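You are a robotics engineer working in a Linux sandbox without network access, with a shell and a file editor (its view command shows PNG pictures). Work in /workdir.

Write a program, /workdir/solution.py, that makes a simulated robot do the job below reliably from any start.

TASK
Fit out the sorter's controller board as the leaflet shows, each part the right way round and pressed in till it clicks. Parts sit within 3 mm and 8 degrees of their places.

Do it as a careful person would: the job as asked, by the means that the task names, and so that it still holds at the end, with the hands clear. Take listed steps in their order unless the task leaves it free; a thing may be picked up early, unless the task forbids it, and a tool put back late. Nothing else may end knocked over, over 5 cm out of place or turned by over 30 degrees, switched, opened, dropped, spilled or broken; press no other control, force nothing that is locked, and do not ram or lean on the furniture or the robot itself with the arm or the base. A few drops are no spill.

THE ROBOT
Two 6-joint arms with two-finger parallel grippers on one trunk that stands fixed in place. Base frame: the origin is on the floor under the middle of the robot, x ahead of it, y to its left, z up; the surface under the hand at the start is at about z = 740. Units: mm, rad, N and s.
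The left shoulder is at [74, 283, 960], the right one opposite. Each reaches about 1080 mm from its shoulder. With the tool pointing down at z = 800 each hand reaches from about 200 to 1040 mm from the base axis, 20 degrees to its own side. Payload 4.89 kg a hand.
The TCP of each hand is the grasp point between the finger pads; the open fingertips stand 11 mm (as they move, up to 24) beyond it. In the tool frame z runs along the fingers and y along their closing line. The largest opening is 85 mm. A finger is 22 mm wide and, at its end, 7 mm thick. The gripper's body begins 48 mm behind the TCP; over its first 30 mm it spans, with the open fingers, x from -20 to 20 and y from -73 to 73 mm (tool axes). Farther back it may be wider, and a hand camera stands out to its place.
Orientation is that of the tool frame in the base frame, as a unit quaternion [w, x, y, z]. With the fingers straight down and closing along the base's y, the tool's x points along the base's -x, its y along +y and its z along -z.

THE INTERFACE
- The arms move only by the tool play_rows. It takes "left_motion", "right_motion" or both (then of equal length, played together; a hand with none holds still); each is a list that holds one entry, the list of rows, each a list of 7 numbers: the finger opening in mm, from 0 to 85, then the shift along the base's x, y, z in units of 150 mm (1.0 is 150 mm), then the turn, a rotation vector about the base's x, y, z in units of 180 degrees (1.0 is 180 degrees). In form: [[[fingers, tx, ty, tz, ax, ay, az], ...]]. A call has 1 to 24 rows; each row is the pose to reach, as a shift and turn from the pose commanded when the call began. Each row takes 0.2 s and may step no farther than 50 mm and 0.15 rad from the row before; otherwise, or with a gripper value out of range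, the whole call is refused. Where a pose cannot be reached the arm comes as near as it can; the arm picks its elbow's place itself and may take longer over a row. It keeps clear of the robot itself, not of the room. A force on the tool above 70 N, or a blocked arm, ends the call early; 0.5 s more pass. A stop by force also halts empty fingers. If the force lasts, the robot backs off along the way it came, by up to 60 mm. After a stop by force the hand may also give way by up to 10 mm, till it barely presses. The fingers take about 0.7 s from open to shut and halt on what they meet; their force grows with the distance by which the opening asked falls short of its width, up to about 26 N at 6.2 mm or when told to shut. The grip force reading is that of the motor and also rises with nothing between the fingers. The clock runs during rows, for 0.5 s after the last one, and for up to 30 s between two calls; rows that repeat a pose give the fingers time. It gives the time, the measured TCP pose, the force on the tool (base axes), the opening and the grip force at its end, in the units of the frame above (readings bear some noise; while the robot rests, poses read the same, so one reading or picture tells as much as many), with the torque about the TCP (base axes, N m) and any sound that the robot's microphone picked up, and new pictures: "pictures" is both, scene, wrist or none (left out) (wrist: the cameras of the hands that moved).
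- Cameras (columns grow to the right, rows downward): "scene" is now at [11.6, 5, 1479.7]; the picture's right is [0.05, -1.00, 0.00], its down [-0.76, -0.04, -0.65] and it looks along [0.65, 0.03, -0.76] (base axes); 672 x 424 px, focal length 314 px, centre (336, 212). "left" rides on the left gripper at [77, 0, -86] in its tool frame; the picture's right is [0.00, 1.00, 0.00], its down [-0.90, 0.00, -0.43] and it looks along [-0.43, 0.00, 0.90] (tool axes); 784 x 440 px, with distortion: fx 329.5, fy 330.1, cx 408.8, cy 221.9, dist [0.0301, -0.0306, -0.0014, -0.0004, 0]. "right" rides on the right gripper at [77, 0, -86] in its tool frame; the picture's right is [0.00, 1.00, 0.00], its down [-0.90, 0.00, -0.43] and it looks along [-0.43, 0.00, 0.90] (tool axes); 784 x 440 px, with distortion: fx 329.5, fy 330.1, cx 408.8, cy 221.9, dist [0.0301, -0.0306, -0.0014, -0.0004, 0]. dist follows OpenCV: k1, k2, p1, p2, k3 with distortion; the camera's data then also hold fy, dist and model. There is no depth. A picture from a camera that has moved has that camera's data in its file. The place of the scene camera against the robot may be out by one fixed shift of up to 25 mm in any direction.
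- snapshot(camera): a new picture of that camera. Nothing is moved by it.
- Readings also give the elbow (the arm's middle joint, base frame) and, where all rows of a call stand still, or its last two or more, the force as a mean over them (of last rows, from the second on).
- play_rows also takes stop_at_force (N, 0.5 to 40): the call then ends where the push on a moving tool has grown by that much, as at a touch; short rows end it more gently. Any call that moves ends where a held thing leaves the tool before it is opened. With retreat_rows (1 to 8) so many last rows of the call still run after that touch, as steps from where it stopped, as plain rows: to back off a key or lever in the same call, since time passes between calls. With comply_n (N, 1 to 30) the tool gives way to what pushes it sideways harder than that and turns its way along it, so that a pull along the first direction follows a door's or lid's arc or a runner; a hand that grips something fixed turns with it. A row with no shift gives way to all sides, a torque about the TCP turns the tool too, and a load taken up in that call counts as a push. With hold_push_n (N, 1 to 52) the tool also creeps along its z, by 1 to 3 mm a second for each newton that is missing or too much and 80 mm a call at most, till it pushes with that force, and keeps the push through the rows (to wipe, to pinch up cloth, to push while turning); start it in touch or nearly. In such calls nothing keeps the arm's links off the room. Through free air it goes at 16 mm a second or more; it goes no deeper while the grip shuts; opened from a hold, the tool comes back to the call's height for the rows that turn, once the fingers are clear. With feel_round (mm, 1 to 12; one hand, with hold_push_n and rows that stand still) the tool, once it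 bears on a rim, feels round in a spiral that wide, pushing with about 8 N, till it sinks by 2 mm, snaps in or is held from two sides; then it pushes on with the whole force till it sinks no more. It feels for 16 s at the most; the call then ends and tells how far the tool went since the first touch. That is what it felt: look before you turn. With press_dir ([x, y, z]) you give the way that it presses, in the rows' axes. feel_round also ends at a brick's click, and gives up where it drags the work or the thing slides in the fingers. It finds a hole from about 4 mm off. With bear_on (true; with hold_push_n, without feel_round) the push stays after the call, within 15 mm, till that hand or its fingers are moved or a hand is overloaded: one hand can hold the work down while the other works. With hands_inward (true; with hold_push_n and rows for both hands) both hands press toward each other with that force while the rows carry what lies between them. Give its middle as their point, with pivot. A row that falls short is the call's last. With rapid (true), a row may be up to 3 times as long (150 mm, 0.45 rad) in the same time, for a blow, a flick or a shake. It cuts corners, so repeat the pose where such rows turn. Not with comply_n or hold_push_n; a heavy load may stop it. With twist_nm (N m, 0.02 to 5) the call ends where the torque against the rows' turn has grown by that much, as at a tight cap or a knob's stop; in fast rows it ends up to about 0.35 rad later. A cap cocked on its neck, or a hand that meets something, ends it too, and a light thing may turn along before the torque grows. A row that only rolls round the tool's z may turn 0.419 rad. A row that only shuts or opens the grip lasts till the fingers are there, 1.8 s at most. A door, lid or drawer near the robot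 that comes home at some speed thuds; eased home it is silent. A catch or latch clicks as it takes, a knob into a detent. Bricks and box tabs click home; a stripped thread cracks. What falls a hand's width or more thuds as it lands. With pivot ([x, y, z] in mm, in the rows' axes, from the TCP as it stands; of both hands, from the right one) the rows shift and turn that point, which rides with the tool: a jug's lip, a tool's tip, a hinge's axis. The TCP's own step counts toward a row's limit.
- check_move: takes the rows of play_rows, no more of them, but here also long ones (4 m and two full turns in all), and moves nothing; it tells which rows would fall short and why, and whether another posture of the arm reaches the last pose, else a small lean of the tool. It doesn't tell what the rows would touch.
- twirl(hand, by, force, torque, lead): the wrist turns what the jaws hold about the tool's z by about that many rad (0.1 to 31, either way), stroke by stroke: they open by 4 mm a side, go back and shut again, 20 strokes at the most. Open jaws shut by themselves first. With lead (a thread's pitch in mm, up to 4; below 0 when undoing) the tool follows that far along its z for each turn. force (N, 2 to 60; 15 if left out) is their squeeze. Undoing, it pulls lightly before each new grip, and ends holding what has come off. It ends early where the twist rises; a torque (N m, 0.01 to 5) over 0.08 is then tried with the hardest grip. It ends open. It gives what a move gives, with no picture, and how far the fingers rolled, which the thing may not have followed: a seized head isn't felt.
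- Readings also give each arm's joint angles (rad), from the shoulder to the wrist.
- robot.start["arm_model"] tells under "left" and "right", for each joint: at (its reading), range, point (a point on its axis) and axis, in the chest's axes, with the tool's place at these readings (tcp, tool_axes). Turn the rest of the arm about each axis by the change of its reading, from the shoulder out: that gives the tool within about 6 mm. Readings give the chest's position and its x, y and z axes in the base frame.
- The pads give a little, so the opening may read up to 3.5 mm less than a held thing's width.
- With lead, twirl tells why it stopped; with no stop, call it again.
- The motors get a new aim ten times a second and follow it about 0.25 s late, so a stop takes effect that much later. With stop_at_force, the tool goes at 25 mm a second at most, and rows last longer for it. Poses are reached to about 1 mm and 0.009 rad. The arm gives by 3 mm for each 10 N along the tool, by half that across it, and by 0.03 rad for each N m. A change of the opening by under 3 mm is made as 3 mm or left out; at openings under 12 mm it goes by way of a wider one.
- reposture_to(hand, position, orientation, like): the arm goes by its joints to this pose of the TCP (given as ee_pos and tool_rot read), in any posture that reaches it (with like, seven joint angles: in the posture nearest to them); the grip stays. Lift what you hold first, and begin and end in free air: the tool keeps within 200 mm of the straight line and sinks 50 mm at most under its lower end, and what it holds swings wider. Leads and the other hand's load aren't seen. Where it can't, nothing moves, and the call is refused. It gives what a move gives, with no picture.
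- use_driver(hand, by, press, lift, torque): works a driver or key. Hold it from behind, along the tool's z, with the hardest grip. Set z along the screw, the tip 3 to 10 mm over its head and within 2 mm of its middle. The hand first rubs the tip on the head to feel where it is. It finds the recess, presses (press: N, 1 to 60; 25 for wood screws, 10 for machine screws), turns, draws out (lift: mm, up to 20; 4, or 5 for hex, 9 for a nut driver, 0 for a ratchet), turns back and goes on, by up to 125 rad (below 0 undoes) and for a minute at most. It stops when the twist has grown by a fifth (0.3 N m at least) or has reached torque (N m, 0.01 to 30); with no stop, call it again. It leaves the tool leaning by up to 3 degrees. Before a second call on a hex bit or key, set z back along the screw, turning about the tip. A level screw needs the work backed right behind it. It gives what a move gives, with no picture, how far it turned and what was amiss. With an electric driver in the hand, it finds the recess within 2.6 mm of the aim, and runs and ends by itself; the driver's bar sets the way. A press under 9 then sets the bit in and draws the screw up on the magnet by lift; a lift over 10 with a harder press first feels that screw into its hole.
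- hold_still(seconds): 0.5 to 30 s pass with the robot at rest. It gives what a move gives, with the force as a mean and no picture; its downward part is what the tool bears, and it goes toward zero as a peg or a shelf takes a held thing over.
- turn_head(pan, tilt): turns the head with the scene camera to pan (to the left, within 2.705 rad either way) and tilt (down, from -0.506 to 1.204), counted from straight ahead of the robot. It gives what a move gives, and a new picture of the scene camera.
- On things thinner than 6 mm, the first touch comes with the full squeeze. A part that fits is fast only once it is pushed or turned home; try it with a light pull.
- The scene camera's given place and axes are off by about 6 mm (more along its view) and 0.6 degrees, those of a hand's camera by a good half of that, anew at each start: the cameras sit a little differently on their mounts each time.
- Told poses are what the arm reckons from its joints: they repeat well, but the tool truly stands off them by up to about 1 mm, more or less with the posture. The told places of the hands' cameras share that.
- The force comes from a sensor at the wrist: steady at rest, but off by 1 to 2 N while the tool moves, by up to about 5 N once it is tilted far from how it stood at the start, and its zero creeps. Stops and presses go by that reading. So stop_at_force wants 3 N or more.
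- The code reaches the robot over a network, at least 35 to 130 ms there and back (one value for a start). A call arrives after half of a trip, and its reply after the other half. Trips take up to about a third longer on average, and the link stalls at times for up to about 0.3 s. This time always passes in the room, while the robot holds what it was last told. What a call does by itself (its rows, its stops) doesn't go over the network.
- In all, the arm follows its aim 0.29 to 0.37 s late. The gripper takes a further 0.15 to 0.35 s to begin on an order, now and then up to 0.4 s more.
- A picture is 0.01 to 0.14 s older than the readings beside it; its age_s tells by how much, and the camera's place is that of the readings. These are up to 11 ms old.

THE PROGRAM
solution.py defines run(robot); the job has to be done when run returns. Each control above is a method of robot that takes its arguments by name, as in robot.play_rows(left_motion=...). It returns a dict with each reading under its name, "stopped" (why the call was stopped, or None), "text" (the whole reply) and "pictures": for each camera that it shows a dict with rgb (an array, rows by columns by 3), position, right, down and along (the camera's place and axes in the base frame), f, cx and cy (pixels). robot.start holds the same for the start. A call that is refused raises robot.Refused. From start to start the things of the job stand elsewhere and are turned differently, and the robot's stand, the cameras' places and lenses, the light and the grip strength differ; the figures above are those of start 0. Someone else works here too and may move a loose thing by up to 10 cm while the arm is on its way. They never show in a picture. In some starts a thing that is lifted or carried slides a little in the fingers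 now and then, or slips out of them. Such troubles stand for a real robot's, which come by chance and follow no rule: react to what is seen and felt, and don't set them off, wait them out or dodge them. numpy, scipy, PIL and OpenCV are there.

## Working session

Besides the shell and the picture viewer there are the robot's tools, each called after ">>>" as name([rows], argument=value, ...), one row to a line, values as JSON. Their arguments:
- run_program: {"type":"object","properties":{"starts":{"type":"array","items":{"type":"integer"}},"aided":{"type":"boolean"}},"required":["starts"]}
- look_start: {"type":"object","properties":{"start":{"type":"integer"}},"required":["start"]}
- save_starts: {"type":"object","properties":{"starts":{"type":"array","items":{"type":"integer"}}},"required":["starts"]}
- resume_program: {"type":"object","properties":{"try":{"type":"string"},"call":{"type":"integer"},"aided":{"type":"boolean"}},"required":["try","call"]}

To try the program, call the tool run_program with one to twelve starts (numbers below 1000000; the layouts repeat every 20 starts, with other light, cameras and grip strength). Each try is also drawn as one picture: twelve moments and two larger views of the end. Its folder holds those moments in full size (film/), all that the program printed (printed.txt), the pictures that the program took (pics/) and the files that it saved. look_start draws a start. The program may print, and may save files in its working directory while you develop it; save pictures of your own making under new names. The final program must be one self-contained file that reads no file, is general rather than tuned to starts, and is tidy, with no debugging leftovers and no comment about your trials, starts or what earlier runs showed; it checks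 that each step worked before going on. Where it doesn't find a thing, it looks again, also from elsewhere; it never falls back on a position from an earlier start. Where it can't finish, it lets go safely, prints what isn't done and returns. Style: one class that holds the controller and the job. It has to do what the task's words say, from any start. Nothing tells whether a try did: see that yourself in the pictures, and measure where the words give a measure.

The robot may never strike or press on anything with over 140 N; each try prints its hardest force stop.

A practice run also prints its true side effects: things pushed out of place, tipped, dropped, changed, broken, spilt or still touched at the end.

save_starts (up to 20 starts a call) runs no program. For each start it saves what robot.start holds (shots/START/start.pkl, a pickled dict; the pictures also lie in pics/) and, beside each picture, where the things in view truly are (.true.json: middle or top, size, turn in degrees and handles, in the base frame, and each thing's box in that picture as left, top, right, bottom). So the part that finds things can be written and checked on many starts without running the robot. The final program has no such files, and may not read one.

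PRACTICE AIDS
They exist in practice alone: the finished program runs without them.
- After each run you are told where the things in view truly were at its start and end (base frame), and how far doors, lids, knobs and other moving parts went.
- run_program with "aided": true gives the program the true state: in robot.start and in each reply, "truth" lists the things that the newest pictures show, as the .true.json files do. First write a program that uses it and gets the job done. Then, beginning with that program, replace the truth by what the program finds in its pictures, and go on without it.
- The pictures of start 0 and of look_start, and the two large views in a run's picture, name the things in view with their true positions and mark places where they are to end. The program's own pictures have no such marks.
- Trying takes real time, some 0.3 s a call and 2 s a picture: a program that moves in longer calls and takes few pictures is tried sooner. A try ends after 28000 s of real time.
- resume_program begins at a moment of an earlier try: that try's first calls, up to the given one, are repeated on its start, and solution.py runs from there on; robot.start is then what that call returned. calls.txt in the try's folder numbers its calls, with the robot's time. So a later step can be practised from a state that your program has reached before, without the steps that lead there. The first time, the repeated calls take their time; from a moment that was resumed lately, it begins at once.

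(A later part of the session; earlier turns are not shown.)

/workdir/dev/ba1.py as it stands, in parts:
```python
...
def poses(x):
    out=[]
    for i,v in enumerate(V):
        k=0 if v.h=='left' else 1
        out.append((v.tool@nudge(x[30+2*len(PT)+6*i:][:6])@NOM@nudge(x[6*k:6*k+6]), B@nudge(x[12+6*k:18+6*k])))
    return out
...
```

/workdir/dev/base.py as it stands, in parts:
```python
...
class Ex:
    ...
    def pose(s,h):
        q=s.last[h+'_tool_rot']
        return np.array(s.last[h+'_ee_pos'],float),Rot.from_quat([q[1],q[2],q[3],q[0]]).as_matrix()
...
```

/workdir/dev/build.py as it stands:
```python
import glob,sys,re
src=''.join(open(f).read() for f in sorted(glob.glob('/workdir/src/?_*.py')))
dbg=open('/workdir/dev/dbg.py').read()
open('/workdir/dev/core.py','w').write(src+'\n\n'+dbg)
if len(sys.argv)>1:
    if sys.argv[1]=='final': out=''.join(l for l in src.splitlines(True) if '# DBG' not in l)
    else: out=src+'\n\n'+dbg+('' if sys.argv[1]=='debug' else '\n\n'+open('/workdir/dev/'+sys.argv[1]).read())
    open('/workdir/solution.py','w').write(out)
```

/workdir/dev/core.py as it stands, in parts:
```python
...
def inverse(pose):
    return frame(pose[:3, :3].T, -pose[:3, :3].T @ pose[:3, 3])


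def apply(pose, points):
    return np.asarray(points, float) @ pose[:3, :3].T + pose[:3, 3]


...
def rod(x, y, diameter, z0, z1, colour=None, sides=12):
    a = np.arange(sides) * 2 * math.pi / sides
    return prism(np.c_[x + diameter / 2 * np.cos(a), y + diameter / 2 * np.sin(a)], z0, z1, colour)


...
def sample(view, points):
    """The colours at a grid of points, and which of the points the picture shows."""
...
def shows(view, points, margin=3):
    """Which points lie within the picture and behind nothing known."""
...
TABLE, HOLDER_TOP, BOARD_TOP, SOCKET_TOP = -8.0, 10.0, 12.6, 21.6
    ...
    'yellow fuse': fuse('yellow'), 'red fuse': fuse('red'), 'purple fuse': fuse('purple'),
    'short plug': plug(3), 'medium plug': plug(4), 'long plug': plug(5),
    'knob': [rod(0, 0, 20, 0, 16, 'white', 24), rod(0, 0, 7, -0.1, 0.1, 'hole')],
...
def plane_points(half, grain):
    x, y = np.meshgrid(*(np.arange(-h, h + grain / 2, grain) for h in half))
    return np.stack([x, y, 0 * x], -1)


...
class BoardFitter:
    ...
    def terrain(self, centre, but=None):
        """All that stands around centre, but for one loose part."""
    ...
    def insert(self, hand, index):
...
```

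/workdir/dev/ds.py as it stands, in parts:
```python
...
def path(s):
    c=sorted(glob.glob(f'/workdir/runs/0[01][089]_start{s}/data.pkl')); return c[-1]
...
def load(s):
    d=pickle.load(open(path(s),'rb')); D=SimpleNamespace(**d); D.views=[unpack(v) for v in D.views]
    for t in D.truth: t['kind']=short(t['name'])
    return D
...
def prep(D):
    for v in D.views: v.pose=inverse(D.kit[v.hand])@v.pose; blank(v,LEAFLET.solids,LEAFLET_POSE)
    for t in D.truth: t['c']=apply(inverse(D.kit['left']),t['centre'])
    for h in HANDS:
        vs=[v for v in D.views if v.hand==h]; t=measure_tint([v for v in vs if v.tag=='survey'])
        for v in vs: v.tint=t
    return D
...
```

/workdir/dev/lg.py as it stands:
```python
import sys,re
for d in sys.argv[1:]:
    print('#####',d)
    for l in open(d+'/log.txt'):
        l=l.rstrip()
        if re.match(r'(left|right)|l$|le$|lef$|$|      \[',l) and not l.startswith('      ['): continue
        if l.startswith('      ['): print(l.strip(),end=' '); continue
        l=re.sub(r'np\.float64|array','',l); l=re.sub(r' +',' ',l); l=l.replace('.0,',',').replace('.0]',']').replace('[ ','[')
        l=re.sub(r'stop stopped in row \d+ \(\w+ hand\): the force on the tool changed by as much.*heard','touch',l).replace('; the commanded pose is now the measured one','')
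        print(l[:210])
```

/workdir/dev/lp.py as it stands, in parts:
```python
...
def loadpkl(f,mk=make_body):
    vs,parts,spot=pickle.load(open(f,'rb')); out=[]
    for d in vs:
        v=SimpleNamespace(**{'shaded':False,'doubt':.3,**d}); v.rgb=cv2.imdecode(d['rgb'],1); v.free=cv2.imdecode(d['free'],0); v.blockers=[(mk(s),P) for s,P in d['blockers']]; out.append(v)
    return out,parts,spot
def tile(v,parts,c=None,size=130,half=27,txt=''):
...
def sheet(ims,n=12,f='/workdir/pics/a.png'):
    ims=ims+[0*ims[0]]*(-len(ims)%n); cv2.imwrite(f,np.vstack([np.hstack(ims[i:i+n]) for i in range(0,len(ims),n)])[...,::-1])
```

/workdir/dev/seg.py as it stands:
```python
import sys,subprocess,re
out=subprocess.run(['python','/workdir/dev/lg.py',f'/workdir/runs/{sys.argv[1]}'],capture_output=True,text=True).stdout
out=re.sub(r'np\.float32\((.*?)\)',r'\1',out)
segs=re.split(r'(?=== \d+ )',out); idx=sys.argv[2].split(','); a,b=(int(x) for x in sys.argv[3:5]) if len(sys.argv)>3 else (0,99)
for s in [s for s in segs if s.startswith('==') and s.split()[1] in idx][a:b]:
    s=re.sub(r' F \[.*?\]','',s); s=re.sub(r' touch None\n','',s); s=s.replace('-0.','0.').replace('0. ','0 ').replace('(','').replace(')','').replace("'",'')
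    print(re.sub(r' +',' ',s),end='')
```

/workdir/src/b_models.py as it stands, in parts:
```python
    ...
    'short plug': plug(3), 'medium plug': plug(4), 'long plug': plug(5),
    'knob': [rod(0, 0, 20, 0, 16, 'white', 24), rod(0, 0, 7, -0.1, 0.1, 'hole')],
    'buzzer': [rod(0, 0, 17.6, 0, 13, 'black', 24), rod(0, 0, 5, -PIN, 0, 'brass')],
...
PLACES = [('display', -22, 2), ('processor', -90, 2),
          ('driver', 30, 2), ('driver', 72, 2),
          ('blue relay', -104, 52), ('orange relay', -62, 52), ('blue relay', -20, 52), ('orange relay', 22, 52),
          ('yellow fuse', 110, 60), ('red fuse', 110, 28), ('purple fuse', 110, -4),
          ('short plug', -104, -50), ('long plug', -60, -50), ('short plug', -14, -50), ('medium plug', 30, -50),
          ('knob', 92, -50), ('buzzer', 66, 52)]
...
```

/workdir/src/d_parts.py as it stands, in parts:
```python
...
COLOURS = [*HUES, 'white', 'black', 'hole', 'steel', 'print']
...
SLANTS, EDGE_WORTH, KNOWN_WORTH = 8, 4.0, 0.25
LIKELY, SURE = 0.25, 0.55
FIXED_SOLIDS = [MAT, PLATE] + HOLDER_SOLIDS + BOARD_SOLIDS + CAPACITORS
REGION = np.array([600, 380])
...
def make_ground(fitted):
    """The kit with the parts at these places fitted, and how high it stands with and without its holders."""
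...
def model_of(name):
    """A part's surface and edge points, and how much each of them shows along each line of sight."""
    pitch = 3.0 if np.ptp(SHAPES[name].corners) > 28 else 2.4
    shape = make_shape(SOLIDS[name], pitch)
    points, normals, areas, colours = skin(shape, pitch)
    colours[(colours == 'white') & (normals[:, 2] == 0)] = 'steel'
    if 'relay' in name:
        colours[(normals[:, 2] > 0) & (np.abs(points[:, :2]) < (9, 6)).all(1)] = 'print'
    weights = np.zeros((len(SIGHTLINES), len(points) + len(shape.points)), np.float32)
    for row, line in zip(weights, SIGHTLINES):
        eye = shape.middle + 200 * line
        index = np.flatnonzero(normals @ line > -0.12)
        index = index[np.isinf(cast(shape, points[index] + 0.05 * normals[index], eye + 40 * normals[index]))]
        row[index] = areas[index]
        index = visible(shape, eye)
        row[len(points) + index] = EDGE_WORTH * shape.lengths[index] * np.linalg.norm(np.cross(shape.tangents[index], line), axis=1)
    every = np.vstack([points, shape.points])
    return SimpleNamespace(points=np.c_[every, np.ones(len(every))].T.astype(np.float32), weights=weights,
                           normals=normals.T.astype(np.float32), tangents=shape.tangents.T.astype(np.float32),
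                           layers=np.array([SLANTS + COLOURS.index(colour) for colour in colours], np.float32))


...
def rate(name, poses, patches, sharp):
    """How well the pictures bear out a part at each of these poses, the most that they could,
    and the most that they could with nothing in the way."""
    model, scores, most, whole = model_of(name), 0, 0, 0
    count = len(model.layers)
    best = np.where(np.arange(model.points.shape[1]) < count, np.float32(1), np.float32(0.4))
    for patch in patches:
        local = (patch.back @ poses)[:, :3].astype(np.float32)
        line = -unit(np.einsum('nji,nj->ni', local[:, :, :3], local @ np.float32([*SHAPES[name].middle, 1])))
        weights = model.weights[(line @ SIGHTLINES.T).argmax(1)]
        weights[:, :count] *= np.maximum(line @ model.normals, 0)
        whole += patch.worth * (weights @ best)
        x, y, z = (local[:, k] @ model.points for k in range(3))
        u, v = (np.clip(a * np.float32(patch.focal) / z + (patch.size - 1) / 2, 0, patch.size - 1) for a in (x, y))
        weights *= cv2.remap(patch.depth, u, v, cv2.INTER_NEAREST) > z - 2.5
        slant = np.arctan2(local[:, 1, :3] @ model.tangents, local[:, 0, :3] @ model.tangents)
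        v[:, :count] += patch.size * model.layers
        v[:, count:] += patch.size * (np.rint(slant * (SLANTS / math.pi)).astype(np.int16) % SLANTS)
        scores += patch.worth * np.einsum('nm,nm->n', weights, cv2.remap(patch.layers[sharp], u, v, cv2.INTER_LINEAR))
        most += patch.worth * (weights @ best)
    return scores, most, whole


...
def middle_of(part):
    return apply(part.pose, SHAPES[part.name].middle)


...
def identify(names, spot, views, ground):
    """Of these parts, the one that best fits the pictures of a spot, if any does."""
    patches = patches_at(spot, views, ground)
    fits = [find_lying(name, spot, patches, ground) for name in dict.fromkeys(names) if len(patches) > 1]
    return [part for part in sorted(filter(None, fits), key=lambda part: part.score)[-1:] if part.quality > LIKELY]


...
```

View /workdir/pics/a.png

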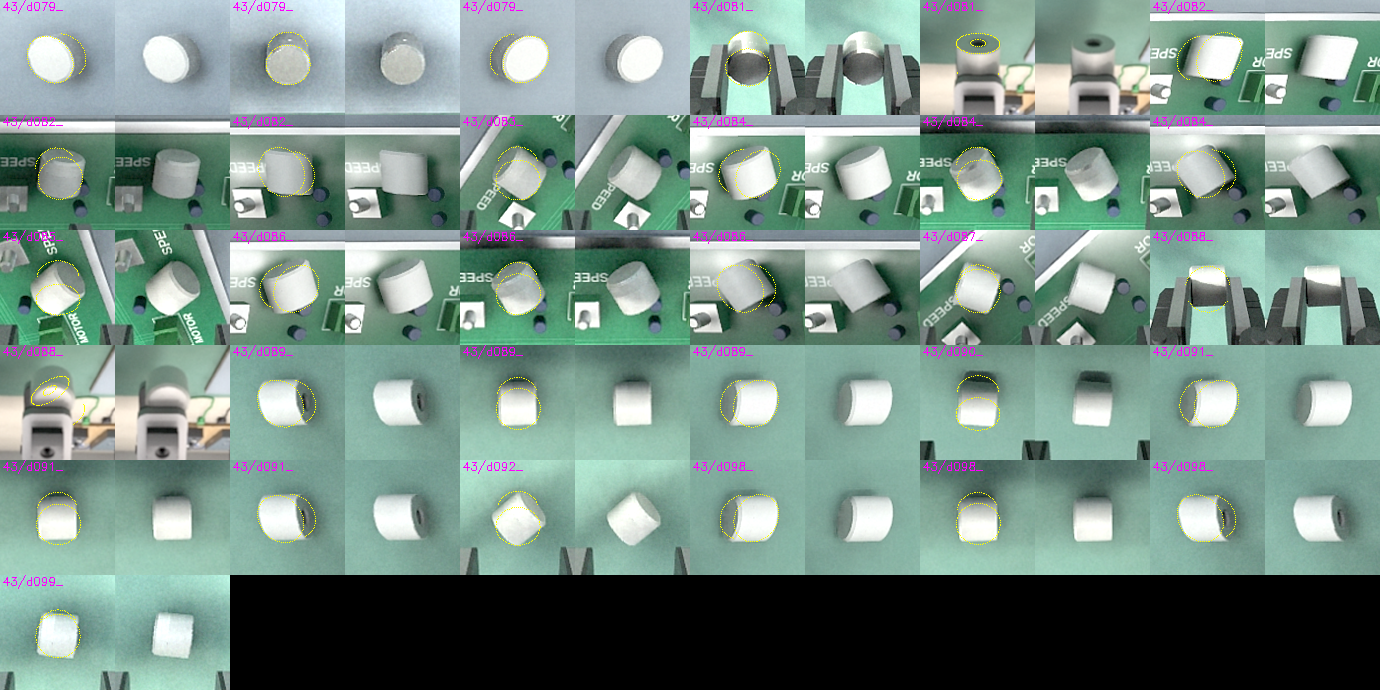

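```bash
cd /workdir && python dev/seg.py 013_start45 9 | cut -c1-200; grep -A60 "^== 9" runs/013_start45/log.txt | grep -E "down|grasp" | head -12
```

```text
== 9 red fuse t=750
 near [400 -51. -3.] [red fuse, 0.81, [399, -51, -3], knob, 0.28, [417, -31, 2], knob, 0.27, [413, -8, 4]]
[52] plan hand over right hold 2.8 gap 29 tips [0 -3.7 -3.1] [0 0.99 0.13] 4.1, [0., 0., 11.]
 pre 0.88 [0.2 0.3 0.2]
[53] down arrived False short 0.8 room 0.8
 grasp right width 0.0 / 19.0
 !! the fingers did not get the red fuse as planned
== 9 red fuse t=774
 near [399. -51. -3.] [red fuse, 0.58, [392, -45, -5], knob, 0.41, [414, -84, 3], knob, 0.28, [413, -6, 2], knob, 0.27, [418, -33, 2]]
[54] plan hand over right hold 2.6 gap 29 tips [0 -1.3 -3.6] [0 -1. 0.06] 4.1, [0., 0., 11.]
 pre 0.75 [0.1 0.4 0.3]
[55] down arrived False short 2.1 room 0.7
 !! something is in the way at the red fuse
== 9 red fuse t=790
 near [392. -45. -5.] [red fuse, 0.62, [394, -45, -5], knob, 0.43, [413, -30, 4], knob, 0.42, [420, -84, 4], knob, 0.27, [411, -6, 2]]
[56] plan lay down right hold 3.1 gap 30 tips [0 -2.7 11.3] [0 -1. 0.09] False
 pre 0.81 [0.2 0.3 0.2]
[57] down arrived False short 2.1 room 0.4
 !! something is in the way at the red fuse
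== 9 red fuse t=805
 near [394. -45. -5.] [red fuse, 0.63, [396, -45, -6], knob, 0.48, [413, -68, 2], knob, 0.44, [418, -31, 4], knob, 0.28, [412, -7, 3]]
[58] plan shove right hold 0.0 gap 0 tips [3. 0.4 -19.5] [0 -1. 0.07] False
 pre 0.76 [0.1 0 0 ]
[59] shove touch [0.2 0.4 -2. ] [0.1, 1, 0.6]
 shoved [28.6 27.2 0.3] [28.6 26.5 0 ] [0.4, 0.9, 0.8]
== 9 red fuse t=826
 near [421. -20 -6.] [red fuse, 0.64, [424, -23, -5], knob, 0.51, [441, -6, 4], knob, 0.36, [414, -4, 2]]
[60] plan hand over right hold 2.6 gap 29 tips [0 -1.6 -3.6] [0 -1. 0.04] 4.1, [0., 0., 11.]
 pre 0.83 [0.2 0.5 0.3]
[61] down arrived False short 1.8 room 0.6
 !! something is in the way at the red fuse
== 9 red fuse t=841
 near [424. -23. -5.] [red fuse, 0.72, [423, -22, -5], knob, 0.49, [442, -6, 4], knob, 0.35, [415, -3, 2]]
[62] plan lay down right hold 2.8 gap 30 tips [0 -3.1 15.8] [0 -1. 0.09] False
 pre 0.80 [0.3 0 0 ]
[63] down arrived False short 1.8 room 0.5
 !! something is in the way at the red fuse
== 9 red fuse t=855
 near [423. -22. -5.] [red fuse, 0.74, [424, -22, -5], knob, 0.43, [438, -3, 4]]
[64] plan lay down right hold 2.2 gap 30 tips [0 0 13.1] [0 0.99 0.16] False
 pre 0.83 [0.1 0.5 0.4]
[65] down arrived False short 1.6 room 0.5
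 grasp right width 0.0 / 20.0
 !! the fingers did not get the red fuse as planned
== 9 red fuse t=874
 near [424. -22. -5.] [red fuse, 0.71, [423, -20, -5], knob, 0.44, [441, -4, 4], knob, 0.34, [413, 1, 5]]
[66] plan shove right hold 0.0 gap 0 tips [3. 0.3 -23.5] [0 -1. 0.04] False
 pre 0.35 [0 0.1 0 ]
[67] shove touch [0 0.6 0.5] [-1, 1.2, 0.2]
 shoved [22.1 31.5 0.6] [22.3 32. 0 ] [0.5, 1, 0.1]
== 9 red fuse t=893
 near [443. 8. -6.] [red fuse, 0.72, [445, 11, -5], knob, 0.27, [427, 47, 3], knob, 0.25, [415, 13, 5]]
[68] plan hand over right hold 2.2 gap 29 tips [0 -1.6 -3.6] [0 -1. 0.05] 4.1, [0., 0., 11.]
 pre 0.88 [0.2 0.3 0.2]
[69] down arrived False short 1.5 room 0.6
 grasp right width 0.0 / 19.0
 !! the fingers did not get the red fuse as planned
== 9 red fuse t=912
 near [445. 11. -5.] [red fuse, 0.69, [448, 9, -5], knob, 0.29, [416, 47, 5], knob, 0.29, [416, 13, 5]]
[70] plan lay down right hold 3.2 gap 30 tips [0 -2. 5.4] [0 -1. 0.05] False
 pre 0.87 [0.4 0.5 0.2]
[71] down arrived False short 1.6 room 0.7
 stop stopped in row 1 right hand: the held thing left the tool heard None
 grasp right width 0.0 / 20.0
 !! the fingers did not get the red fuse as planned
== 9 red fuse t=932
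 near [448. 9. -5.] [knob, 0.31, [415, 48, 5], knob, 0.29, [415, 13, 5]]
[72] wider [red fuse, 0.68, [450, 4, -5]]
 survey [red fuse, 0.74, [451, 4, -5]]
 near [451. 4. -5.] [red fuse, 0.68, [450, 4, -5], knob, 0.29, [416, 17, 5]]
[73] plan lay down right hold 3.2 gap 30 tips [0 -1.9 0.9] [0 -1. 0.04] False
 pre 0.75 [0 0 0.1]
[74] down arrived False short 1.5 room 0.6
 grasp right width 0.0 / 19.0
 !! the fingers did not get the red fuse as planned
== 9 red fuse t=1023
 near [450 4. -5.] [red fuse, 0.71, [446, 9, -5], knob, 0.33, [416, 18, 5], knob, 0.27, [434, 47, 5]]
[75] plan lay down right hold 3.1 gap 30 tips [0 -2.2 9.9] [0 -1. 0.04] False
 pre 0.86 [0.2 0.2 0.1]
[76] down arrived False short 1.7 room 0.7
 grasp right width 20.0 / 20.0
 stop stopped in row 11 right hand: the held thing left the tool heard thud
 SLIP at [116. -188. 105.] t 1047.4
 !! the red fuse slipped out of the fingers
  down arrived False short 0.8 room 0.8 F [-0.2, 0.8, 1.8]
  grasp right width 0.0 / 19.0 F [-2.1, 1.6, 6.8]
  down arrived False short 2.1 room 0.7 F [-0.4, 1.5, 0.7]
  plan lay down right hold 3.1 gap 30 tips [ 0.  -2.7 11.3] [ 0.   -1.   -0.09] False
  down arrived False short 2.1 room 0.4 F [-0.5, 1.0, 0.2]
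  down arrived False short 1.8 room 0.6 F [-0.3, 0.8, 1.5]
  plan lay down right hold 2.8 gap 30 tips [ 0.  -3.1 15.8] [ 0.   -1.   -0.09] False
  down arrived False short 1.8 room 0.5 F [-0.6, 0.8, 0.7]
  plan lay down right hold 2.2 gap 30 tips [ 0.   0.  13.1] [ 0.   -0.99  0.16] False
  down arrived False short 1.6 room 0.5 F [0.0, 0.4, -0.1]
  grasp right width 0.0 / 20.0 F [-0.2, 0.0, 0.5]
  down arrived False short 1.5 room 0.6 F [-0.7, 0.6, 0.2]
```

```bash
cd /workdir/dev && OMP_NUM_THREADS=1 python - <<'E'
from lp import *
ims=[]
for n in (53,55,61,69,71,76):
    vs,parts,spot=loadpkl(glob.glob(f'../runs/013_start45/d{n:03d}*.pkl')[0])
    ims.append(tile(vs[0],parts,None,330,60,txt=str(n)))
for n in (52,73):
    vs,parts,spot=loadpkl(glob.glob(f'../runs/013_start45/d{n:03d}*.pkl')[0])
    ims.append(tile(vs[1],parts,None,330,120,txt=str(n)))
sheet(ims,4)
E
```

```text
(no output)
```

View /workdir/pics/a.png

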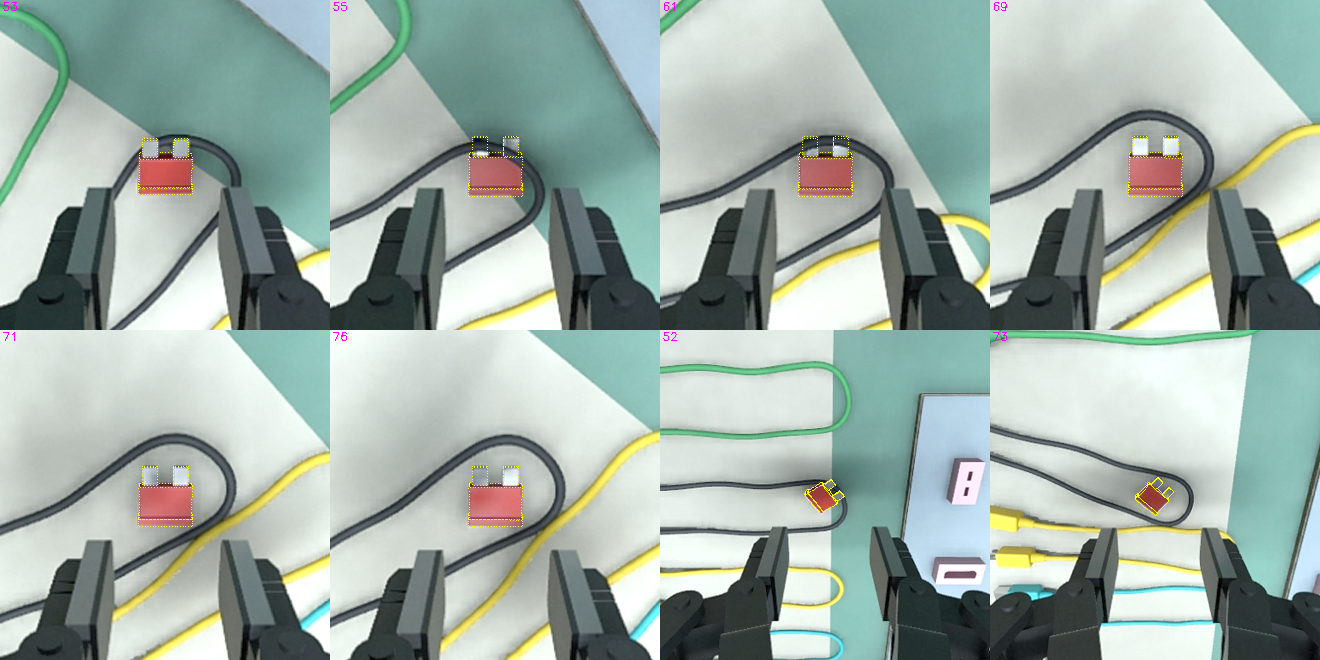

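```bash
cd /workdir && ls shots | head -30 | tr '\n' ' '; ls shots/5 shots/5/pics; python - <<'E'
import json,glob
for s in range(20):
    fs=glob.glob(f'shots/{s}/pics/*scene*.true.json')+glob.glob(f'shots/{s}/*scene*.true.json')
    t=json.load(open(fs[0]))
    if s==5: print(json.dumps(t)[:1500])
E
cat dev/q1.py | head -40
```

```text
0 1 10 11 12 13 14 15 16 17 18 19 2 3 4 5 6 7 8 9 shots/5:
pics
start.pkl

shots/5/pics:
000_left.json
000_left.png
000_left.true.json
000_right.json
000_right.png
000_right.true.json
000_scene.json
000_scene.png
000_scene.true.json
{"time_s": 0.0, "things": [{"name": "blue relay", "centre": [566.0, 240.0, 758.0], "size": [24.0, 20.0, 30.0], "yaw": 153.0, "tilt": 90, "foot_top_z": [748.0, 768.0], "box": [239, 222, 251, 234]}, {"name": "orange relay", "centre": [694.0, 348.0, 758.0], "size": [24.0, 20.0, 30.0], "yaw": -17.0, "tilt": 90, "foot_top_z": [748.0, 768.0], "box": [213, 195, 224, 204]}, {"name": "blue relay", "centre": [644.0, -238.0, 758.0], "size": [24.0, 20.0, 30.0], "yaw": 57.0, "tilt": 90, "foot_top_z": [748.0, 768.0], "box": [391, 196, 400, 206]}, {"name": "orange relay", "centre": [713.0, 88.0, 758.0], "size": [24.0, 20.0, 30.0], "yaw": 89.0, "tilt": 90, "foot_top_z": [748.0, 768.0], "box": [293, 186, 300, 195]}, {"name": "yellow fuse", "centre": [606.0, 249.0, 750.0], "size": [20.0, 6.0, 22.0], "yaw": 50.0, "tilt": 86, "foot_top_z": [747.0, 754.0], "box": [241, 216, 250, 223]}, {"name": "red fuse", "centre": [544.0, -389.0, 745.0], "size": [20.0, 6.0, 22.0], "yaw": 36.0, "tilt": 95, "foot_top_z": [740.0, 750.0], "box": [444, 222, 453, 229]}, {"name": "purple fuse", "centre": [620.0, -192.0, 763.0], "size": [20.0, 6.0, 22.0], "yaw": 37.0, "tilt": 5, "foot_top_z": [752.0, 775.0]}, {"name": "red driver board", "centre": [700.0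, 221.0, 758.0], "size": [22.0, 20.0, 28.0], "yaw": 95.0, "tilt": 112, "foot_top_z": [743.0, 772.0], "box": [253, 193, 260, 200]}, {"name": "red driver board", "centre": [698.0, -270.0, 758.0], "size": [22.0, 20.0, 28.0], "yaw": -96.0, "tilt": 112, "foot_top_z": [743.0,
from q2 import *
C=collections.Counter()
for s in map(int,sys.argv[1:]):
    A,_,P,K=pickle.load(open(f'A{s}.pkl','rb')); f=mk(K); f.loose=distinct(P)
    for i,(n,_,_) in enumerate(PLACES):
        c=[p for p in f.loose if p.name==n]
        if c:
            p=c[0]; t0=time.time()
            try:
                pl=f.plan(p,i); g=pl.grip; lean=np.degrees(np.arccos(np.clip(-(pl.pose@g.tips)[2,2],-1,1))); C[pl.way]+=1
                odd=pl.way in('lay down','shove') or lean>20 or g.hold<2.3 or g.gap-g.span<6 or (hasattr(pl,'take') and pl.take.hold<3.6) or time.time()-t0>8
                if odd: print(s,n,np.round(middle_of(p)),desc(pl),'%.1fs'%(time.time()-t0),flush=True)
            except GiveUp as e: print(s,n,np.round(middle_of(p)),e)
            f.loose=[q for q in f.loose if q is not p]
        f.done.add(i)
print(C)
```

```bash
cd /workdir && python - <<'E'
import json,glob,pickle,sys
import numpy as np
sys.path.insert(0,'dev')
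from core import *
for s in range(20):
    A,_,P,K=pickle.load(open(f'dev/A{s}.pkl','rb'))
    K=K['left'] if isinstance(K,dict) else K
    seen=set(); out=[]
    for f in glob.glob(f'shots/{s}/pics/*.true.json'):
        for t in json.load(open(f))['things']:
            if 'centre' not in t: continue
            c=apply(inverse(K),t['centre']); key=(t['name'],*t['centre'])
            if key in seen: continue
            seen.add(key)
            if s==5 and t['size'][0]>60: print('   ',t['name'],np.round(c),t['size'])
            if t['size'][0]<60 and (abs(c[0])>345 or c[1]>168 or c[1]<-118): out.append(f"{t['name']} {np.round(c).astype(int).tolist()}")
    print(s,np.round(K[:2,3]),out)
E
```

```text
0 [645.  61.] ['red driver board [-365, 123, 3]', 'short terminal plug [155, -120, 6]']
1 [595.  11.] ['blue relay [-353, 57, 7]', 'short terminal plug [346, -27, 4]']
2 [644.  60.] ['blue relay [-363, -93, 3]', 'red driver board [-387, -15, 1]', 'red driver board [376, 103, 2]', 'short terminal plug [-436, -79, -3]', 'short terminal plug [381, 164, -1]']
3 [595. 110.] ['red driver board [-353, 156, 3]', 'short terminal plug [352, 103, 1]']
4 [644. 111.] ['blue relay [-362, 9, 2]', 'orange relay [-363, -52, 2]', 'blue relay [400, 93, 7]', 'long terminal plug [395, 38, 2]']
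5 [595.  10.] ['red fuse [399, -51, -4]']
6 [695.  10.] ['orange relay [-352, 81, 8]', 'blue relay [351, -3, 8]', 'red fuse [389, -101, -2]', 'red driver board [356, 169, 2]', 'short terminal plug [-351, -37, -2]']
7 [645. -40.] ['orange relay [-383, -3, 2]', 'red fuse [325, -127, -1]']
8 [645. -90.] ['blue relay [-307, 187, 6]', 'orange relay [-361, -53, 4]', 'blue relay [355, 5, 6]', 'red driver board [-390, 9, 2]', 'red driver board [380, 119, 5]', 'long terminal plug [395, 60, 1]', 'short terminal plug [327, -134, 0]']
9 [645. -40.] ['red driver board [-350, 80, 6]', 'short terminal plug [-383, -56, -2]']
10 [595.  10.] ['blue relay [395, -72, 3]', 'yellow fuse [-410, -47, -6]', 'red driver board [-357, 6, 3]', 'long terminal plug [391, 84, 1]', 'short terminal plug [323, 169, 7]']
11 [595.  10.] ['blue relay [-350, 176, 5]', 'blue relay [365, 62, 2]', 'red driver board [363, 102, 2]', 'short terminal plug [-346, -49, 3]', 'long terminal plug [235, 231, -3]']
12 [645. -39.] ['blue relay [-371, -86, 2]', 'yellow fuse [-368, 36, -5]', 'red driver board [-363, 119, 3]', 'red driver board [351, 156, 5]']
13 [645.  60.] ['yellow fuse [-405, -28, -6]', 'red fuse [380, -94, -5]', 'red driver board [380, 132, 1]']
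14 [696.   9.] ['blue relay [-403, -80, 2]', 'orange relay [-363, -17, 2]', 'blue relay [245, 185, 4]', 'long terminal plug [375, 75, -3]']
15 [595.  10.] ['blue relay [349, -84, 6]', 'red driver board [380, 125, 4]', 'short terminal plug [-348, 10, 2]', 'long terminal plug [327, 175, 4]']
16 [595.  60.] ['orange relay [-353, 9, 5]', 'red fuse [349, -189, -7]']
17 [595.  10.] ['red fuse [269, 229, -7]', 'red driver board [-402, 1, 1]', 'short terminal plug [-351, -45, 0]', 'long terminal plug [332, 181, 2]', 'short terminal plug [327, -127, 3]']
18 [645.  60.] ['red driver board [351, 64, 4]', 'short terminal plug [-348, -87, 1]', 'long terminal plug [399, 83, 0]']
19 [595.  11.] ['orange relay [-346, 15, 7]', 'red fuse [408, -4, -6]', 'red driver board [355, 157, 2]']
```

```bash
cd /workdir/dev && cat ds.py | head -40; cat q2.py | head -40
```

```text
import pickle,glob,sys
sys.path.insert(0,'/workdir/dev')
from core import *
def path(s):
    c=sorted(glob.glob(f'/workdir/runs/0[01][089]_start{s}/data.pkl')); return c[-1]
def unpack(d):
    v=SimpleNamespace(rgb=cv2.imdecode(d['png'],1),pose=d['pose'],focal=d['focal'],centre=d['centre'],lens=d['lens'],blockers=[],tint=np.zeros(2),slopes=None,hand=d['hand'],tool=d['tool'],gap=d['gap'],tag=d['tag'])
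    v.free=np.ones(v.rgb.shape[:2],np.uint8); blank(v,finger_solids(v.gap),v.tool); return v
def short(n):
    return {'red driver board':'driver','processor board':'processor','display board':'display','black buzzer':'buzzer','white knob':'knob'}.get(n,n.replace(' terminal',''))
def load(s):
    d=pickle.load(open(path(s),'rb')); D=SimpleNamespace(**d); D.views=[unpack(v) for v in D.views]
    for t in D.truth: t['kind']=short(t['name'])
    return D
def crop(v,c,half=30,size=150):
    uv=project(v,np.array(c,float)); z=apply(inverse(v.pose),c)[2]; h=half*v.focal[0]/z
    M=np.array([[size/2/h,0,size/2-uv[0]*size/2/h],[0,size/2/h,size/2-uv[1]*size/2/h]])
    return cv2.warpAffine(v.rgb,M,(size,size),flags=cv2.INTER_CUBIC),M
def prep(D):
    for v in D.views: v.pose=inverse(D.kit[v.hand])@v.pose; blank(v,LEAFLET.solids,LEAFLET_POSE)
    for t in D.truth: t['c']=apply(inverse(D.kit['left']),t['centre'])
    for h in HANDS:
        vs=[v for v in D.views if v.hand==h]; t=measure_tint([v for v in vs if v.tag=='survey'])
        for v in vs: v.tint=t
    return D
def draw(v,name,P,half=24,size=130,col=(255,255,0)):
    sh=SHAPES[name]; im,M=crop(v,apply(P,sh.middle),half*(1.5 if name in('processor','display') else 1),size)
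    i=visible(sh,apply(inverse(P),v.pose[:3,3])); uv=project(v,apply(P,sh.points[i]))@M[:,:2].T+M[:,2]
    for u,w in np.round(uv).astype(int):
        if 0<=u<size and 0<=w<size: im[w,u]=col
    return im
from core import *
import time,collections,sys
def mk(K):
    f=BoardFitter.__new__(BoardFitter); f.kit=K; f.board=np.eye(4); f.felt=[]; f.tried=[]; f.misses=[]; f.done=set(); f.held={}; f.loose=[]; return f
def desc(pl):
    g=pl.grip; lean=np.degrees(np.arccos(np.clip(-(pl.pose@g.tips)[2,2],-1,1)))
    if pl.way=='shove': return f'shove {np.round(pl.slide)} w{pl.worth:.1f} {np.round((pl.pose@g.tips)[:3,3],1)}'
    return f'{pl.way} {pl.hand} h{g.hold:.1f} lean{lean:.0f} gap{g.gap:.0f} room{g.room:.1f} {np.round(g.tips[:3,3],1)} c{np.round(g.tips[:3,1])}'+(f' take {pl.take.hold:.1f} {np.round(pl.take.tips[:3,3],1)} c{np.round(pl.take.tips[:3,1])} lean{np.degrees(np.arccos(-pl.take.tips[2,2])):.0f}' if pl.way=='hand over' else '')
if __name__=='__main__':
  rng=np.random.default_rng(1)
  for kx,ky in eval(sys.argv[1]):
    K={h:shift(kx,ky,748)@turn('z',-90) for h in HANDS}; f=mk(K)
    for i,(n,_,_) in enumerate(PLACES):
        for h in HANDS:
            G=list(f.pressing_grips(h,i))
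            if not G or G[0].hold<3.5: print('press',kx,ky,i,n,h,G and (round(G[0].hold,1),np.round(G[0].tips[:3,3],1)))
        for up in rests(n) if i in(0,1,2,4,8,11,12,15,16) else []:
            T=turn('z',rng.uniform(0,360))@nudge([0,0,0,*(swing(up,(0,0,1)) if up[2]>-.99 else (math.pi,0,0))])@shift(*-SHAPES[n].middle)
            P=shift(70,-215,TABLE-apply(T,SHAPES[n].corners)[:,2].min())@T; p=SimpleNamespace(name=n,pose=P,quality=1,score=1); t=time.time()
            try:
                pl=f.plan(p,i); x=desc(pl)
                if pl.way=='hand over': x+=' z%.0f'%f.meeting(pl.hand,pl.grip,pl.take)[2,3]
                if pl.way=='lay down':
                    tool,c=f.laying(pl.hand,n,pl.grip); x+=f' cost {c:.0f} up {np.round((tool@inverse(tool_of(pl.grip)))[2,:3],2)} z {np.round(tool[:3,2],2)} x {np.round(tool[:3,0],2)}'
            except GiveUp as e: x=str(e)
            if ' z75' not in x and ' z110' not in x and not x.startswith('press'): print(n,np.round(up,2),x,'%.1fs'%(time.time()-t),flush=True)
        f.done.add(i)
```

```bash
cd /workdir/dev && cat > l1.py <<'E'
from ds import *
from lp import sheet
ims=[]
for s,n in ((5,'red fuse'),(6,'red fuse'),(13,'red fuse'),(19,'red fuse'),(10,'yellow fuse'),(12,'yellow fuse'),(13,'yellow fuse'),(2,'short plug'),(8,'long plug'),(18,'long plug'),(14,'long plug'),(10,'long plug')):
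    try: D=prep(load(s))
    except Exception as e: print(s,e); continue
    c=max((t['c'] for t in D.truth if t['kind']==n),key=lambda c:abs(c[0]))
    vs=sorted((v for v in D.views if shows(v,np.array([c])).all()),key=lambda v:np.linalg.norm(v.pose[:3,3]-c))
    g=plane_points((80,80),0.5)[::-1]+(c[0],c[1],TABLE+2)
    im=sample(vs[0],g)[0].copy(); cv2.putText(im,f'{s} {n}',(2,12),0,.5,(255,0,255)); ims.append(im)
sheet(ims,4)
E
OMP_NUM_THREADS=1 python l1.py
```

```text
(no output)
```

View /workdir/pics/a.png

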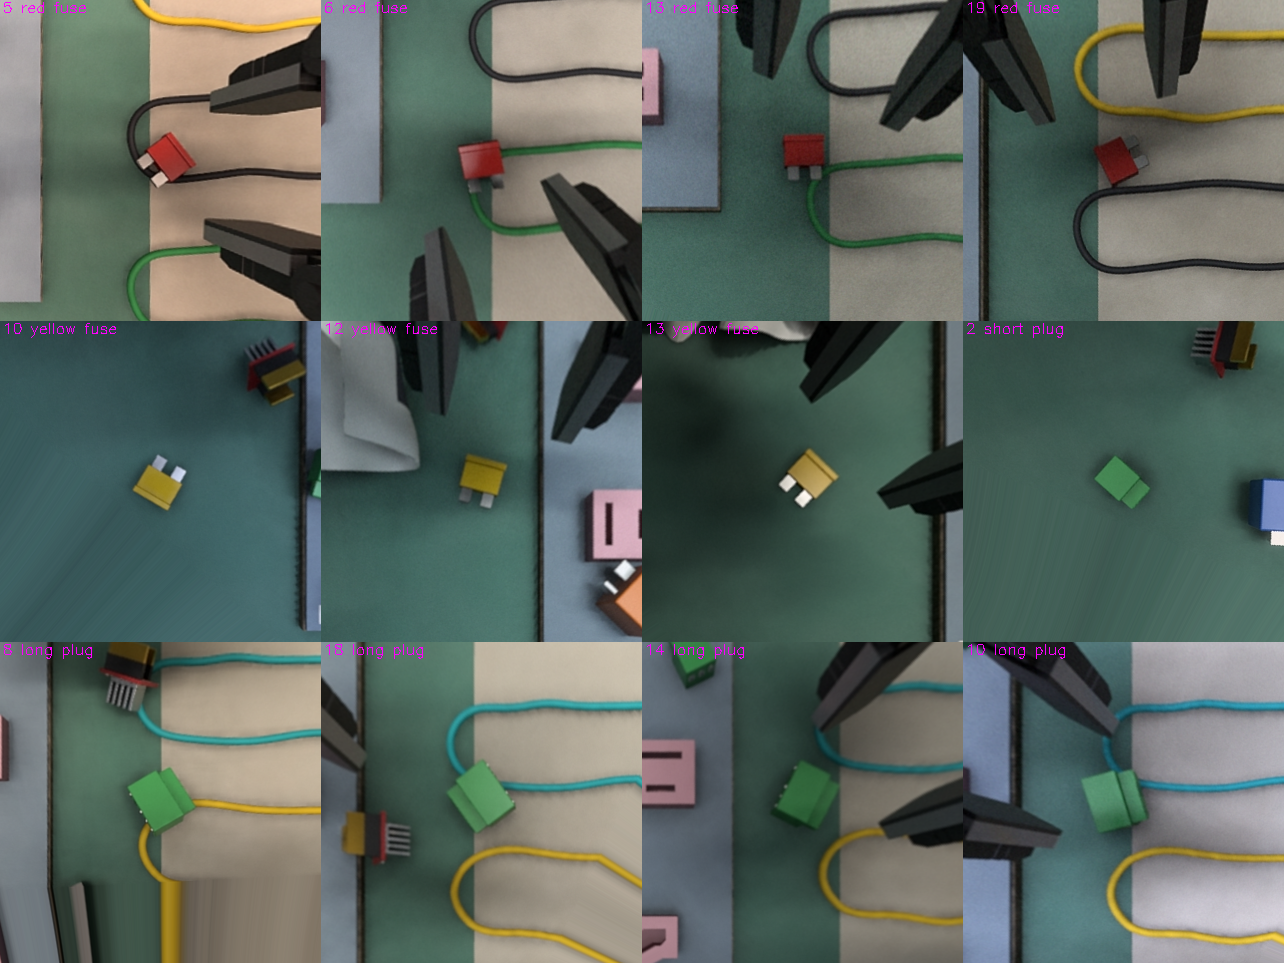

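```bash
cd /workdir && awk '$2>795 && $2<820' runs/013_start57/calls.txt; echo; awk '$2>600 && $2<624' runs/013_start57/calls.txt; python dev/seg.py 013_start46 4,6,8,9 | cut -c1-170 | grep -v "^\[.*aim board" | head -90
```

```text
292 796.0 s play_rows
293 799.5 s play_rows
294 803.7 s play_rows
295 805.2 s play_rows
296 808.4 s play_rows
297 810.4 s play_rows
298 812.0 s play_rows
299 813.6 s play_rows
300 817.2 s play_rows
301 819.2 s play_rows

215 600.4 s play_rows
216 601.9 s play_rows
217 606.1 s play_rows
218 607.6 s play_rows
219 611.0 s play_rows
220 612.0 s play_rows
221 618.1 s play_rows
222 619.7 s play_rows
223 621.3 s play_rows
== 4 blue relay t=294
 near [357. -2. 4.] [blue relay, 0.75, [357, -3, 4], knob, 0.5, [412, 26, 3], yellow fuse, 0.48, [404, 53, 3]]
[19] plan hand over right hold 4.1 gap 34 tips [0 -1.3 -2.5] [0 0.98 0.18] 5.0, [0 , 0 , 15.9]
 pre 0.53 [0.1 0.2 0.1]
[20] down arrived True short 0.4 room 3.3
 grasp right width 24.0 / 23.8
 held right blue relay q 0.78 moved [0 -1.2 22.7 -179.4 0 0 ]
[21] !! the blue relay lies badly in the fingers
== 4 blue relay t=336
 near [69. -204. 3.] [blue relay, 0.76, [70, -204, 2]]
[22] plan hand over right hold 5.1 gap 34 tips [0 -8.1 -1. ] [0 -1. 0.] 5.2, [0 , 0 , 12.9]
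 pre 0.60 [0.2 0.2 0.2]
[23] down arrived True short 0.4 room 1.8
 grasp right width 24.0 / 23.8
 held right blue relay q 0.77 moved [0 0.1 0.2 0.2 0 0 ]
[24] take [0 0 12.9] [0 0.4 0.1]
 grasp left width 20.0 / 19.8
 held left blue relay q 0.73 moved [0.4 0 0.3 0 0.5 0 ]
[26] first [0.8 0 4.4] False
 stop None heard snap
 push [0.5 0.1 0.8] True
== 6 blue relay t=449
 near [-119. 146. 11.] [blue relay, 0.83, [-119, 145, 10]]
[32] plan hand over left hold 5.1 gap 34 tips [0 -8.1 -1. ] [0 -1. 0.01] 5.2, [0 , 0 , 12.9]
 pre 0.83 [0.1 0.3 0.1]
[33] down arrived True short 0.0 room 1.9
 grasp left width 24.0 / 23.8
 held left blue relay q 0.72 moved [0 0.1 0.3 0.8 0 0 ]
[34] take [0 0 12.9] [0.4 0 0.4]
 grasp right width 20.0 / 19.8
 held right blue relay q 0.73 moved [0.6 0 0.6 0 0 0 ]
[36] first [0.2 0.2 4.9] False
 stop None heard snap
 push [0.2 0.3 0.9] True
== 8 yellow fuse t=574
 near [-299. 54. 3.] [yellow fuse, 0.76, [-299, 54, 3]]
[44] plan shove left hold 0.0 gap 0 tips [-3. 0.1 -19.5] [0.01 -1. 0.05] False
 pre 0.73 [0.1 0.1 0 ]
[45] shove touch [0.3 0.2 -1.2] [0.7, 0.9, 0.3]
 shoved [18.8 -4.4 3. ] [28.1 -7.3 0 ] [0.2, -2, 4.1]
== 8 yellow fuse t=594
 near [-284. 50 6.] [yellow fuse, 0.74, [-295, 53, 3]]
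[46] plan lay down left hold 2.0 gap 30 tips [0 -1.5 18.9] [0 -1. 0.06] False
 pre 0.85 [0.1 0 0.1]
[47] down arrived False short 1.6 room 0.7
 grasp left width 0.0 / 20.0
 !! the fingers did not get the yellow fuse as planned
== 8 yellow fuse t=615
 near [-295. 53. 3.] [yellow fuse, 0.76, [-296, 52, 3]]
[48] plan lay down left hold 2.4 gap 32 tips [-1.5 -1.7 4. ] [0.01 -1. 0 ] False
 pre 0.78 [0.1 0.1 0.1]
[49] down arrived False short -1.0 room 0.4
 grasp left width 0.0 / 22.0
 !! the fingers did not get the yellow fuse as planned
== 8 yellow fuse t=640
 near [-296. 52. 3.] []
[50] wider [yellow fuse, 0.75, [-305, 55, 3]]
 near [404. 53. 3.] [knob, 0.39, [417, 28, 2], yellow fuse, 0.28, [470, 53, 4], knob, 0.28, [413, 72, 0], yellow fuse, 0.27, [395, 50, 4]]
[51] near [470 53. 4.] [knob, 0.52, [425, 97, 4], yellow fuse, 0.39, [457, 53, 4], yellow fuse, 0.37, [499, 53, 5], yellow fuse, 0.37, [532, 17, 7], yellow fuse, 0.34, [4
[52] near [457. 53. 4.] [knob, 0.56, [418, 98, 4], yellow fuse, 0.38, [471, 53, 4], yellow fuse, 0.33, [419, 56, 5], yellow fuse, 0.31, [494, 18, 5], knob, 0.26, [420, 72
[53] survey [yellow fuse, 0.67, [-305, 55, 3]]
 near [-305. 55. 3.] [yellow fuse, 0.77, [-305, 55, 3]]
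[54] plan shove left hold 0.0 gap 0 tips [19.1 -2. 29.8] [0.01 -1. 0.05] False
 pre 0.08 [0 0.1 0 ]
[55] !! the yellow fuse has moved
== 8 yellow fuse t=741
 near [-305. 55. 3.] [yellow fuse, 0.76, [-305, 55, 3]]
[56] plan shove left hold 0.0 gap 0 tips [5.7 -2.7 27.7] [0.01 -1. 0.05] False
 pre 0.65 [0.1 0.1 0.1]
[57] shove touch [0.1 0 -1.4] [0, 0.6, 3.6]
 shoved [-33.6 0.8 0.4] [-34. -1. 0.] [0.5, 0.7, 0.4]
== 8 yellow fuse t=763
 near [-335. 54. 3.] [yellow fuse, 0.8, [-331, 52, 3]]
[58] plan hand over left hold 3.1 gap 29 tips [0 -1.8 -3.6] [0 -1. 0.06] 4.1, [0., 0., 11.]
 pre 0.91 [0.2 0 0.1]
[59] down arrived False short 0.8 room 0.5
 grasp left width 19.2 / 19.0
 held left yellow fuse q 0.83 moved [0 0 0.2 0.4 0 0 ]
[60] take [0 0 12.] [0.1 0 0.1]
 grasp right width 5.9 / 6.0
 held right yellow fuse q 0.70 moved [0.7 0 0.2 0 0.1 0 ]
[62] push [0.5 0.7 6.3] False
 stop stopped in row 4 right hand: it sank and bears again, or is held from two sides heard snap
 felt [0.2 0 -2.3] True
== 9 red fuse t=814
 near [389. -103. -3.] [red fuse, 0.68, [388, -103, -2], knob, 0.46, [412, -89, 4]]
[63] plan hand over right hold 3.0 gap 29 tips [0 -5.1 -2.7] [0 0.98 0.19] 4.1, [0., 0., 11.]
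 pre 0.76 [0.1 0.2 0.1]
[64] down arrived True short 0.5 room 1.8
 grasp right width 19.7 / 19.0
```

```bash
cd /workdir
cp -r src src_013 && python - <<'E'
import re
p='src/d_parts.py'; s=open(p).read()
s=s.replace("""    colours[(colours == 'white') & (normals[:, 2] == 0)] = 'steel'
""","")
s=s.replace("""        v[:, :count] += patch.size * model.layers
""","""        v[:, :count] += patch.size * layers
""")
s=s.replace("""    count = len(model.layers)
    best =""","""    count, layers = len(model.layers), model.layers
    if WHITE in layers:
        layers = np.where((layers == WHITE) & (poses[:, 2, :3] @ model.normals < 0.6), np.float32(STEEL), layers)
    best =""")
s=s.replace("""LIKELY, SURE = 0.25, 0.55
""","""WHITE, STEEL = (SLANTS + COLOURS.index(colour) for colour in ('white', 'steel'))
LIKELY, SURE = 0.25, 0.55
""")
s=s.replace("""    and the most that they could with nothing in the way.\"\"\"""","""    and the most that they could with nothing in the way. White looks grey unless it faces up.\"\"\"""")
open(p,'w').write(s)
p='src/b_models.py'; s=open(p).read()
s=s.replace("'knob': [rod(0, 0, 20, 0, 16, 'white', 24), rod(0, 0, 7, -0.1, 0.1, 'hole')],","'knob': [rod(0, 0, 20, 0, 16, 'white', 24), rod(0, 0, 18, 16, 17.3, 'white', 24), rod(0, 0, 7, -0.1, 0.1, 'hole')],")
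open(p,'w').write(s)
E
python dev/build.py; cd dev; cat > k1.py <<'E'
from lp import *
import time
ims=[]
fs=[glob.glob(f'../runs/013_start43/d{n:03d}*.pkl')[0] for n in (79,82,84,86,89,91,98,93,96,105,106)]
for f in fs:
    vs,parts,spot=loadpkl(f); G=make_ground(PLACES[:15]); t=time.time()
    r=identify(['knob'],spot,vs,G)
    print(f[-16:],[(round(p.quality,2),round(p.score),np.round(middle_of(p)),np.round(p.pose[:3,2],2)) for p in r],round(time.time()-t,1))
    for v in vs: ims.append(tile(v,r,None if r else spot,150,20,txt=f[-12:-8]))
sheet(ims,9)
E
OMP_NUM_THREADS=1 python k1.py
```

```text
t43/d079_loc.pkl [(0.59, 319, array([129., 134.,   9.]), array([-0.  , -0.02,  1.  ]))] 0.4
t43/d082_loc.pkl [] 0.1
t43/d084_loc.pkl [(0.63, 344, array([ 69., -64.,  23.]), array([ 0.47, -0.88,  0.01]))] 0.3
t43/d086_loc.pkl [(0.61, 330, array([ 69., -64.,  23.]), array([ 0.45, -0.89,  0.04]))] 0.3
t43/d089_loc.pkl [(0.62, 366, array([  71., -227.,    2.]), array([1.  , 0.03, 0.01]))] 0.3
t43/d091_loc.pkl [(0.49, 390, array([  70., -226.,    3.]), array([ 0.02, -0.22,  0.98]))] 0.3
t43/d098_loc.pkl [(0.45, 360, array([  70., -226.,    1.]), array([ 0.  , -0.08,  1.  ]))] 0.3
t43/d093_loc.pkl [(0.45, 372, array([  70., -226.,    2.]), array([-0.01, -0.05,  1.  ]))] 0.3
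t43/d096_loc.pkl [(0.41, 268, array([ 414., -125.,    2.]), array([-0.05,  1.  ,  0.01]))] 0.6
t43/d105_loc.pkl [(0.47, 385, array([  68., -224.,    2.]), array([ 0.01, -0.08,  1.  ]))] 0.8
t43/d106_loc.pkl [(0.36, 239, array([174., 187.,   3.]), array([-0.15, -0.98, -0.14]))] 0.7
```

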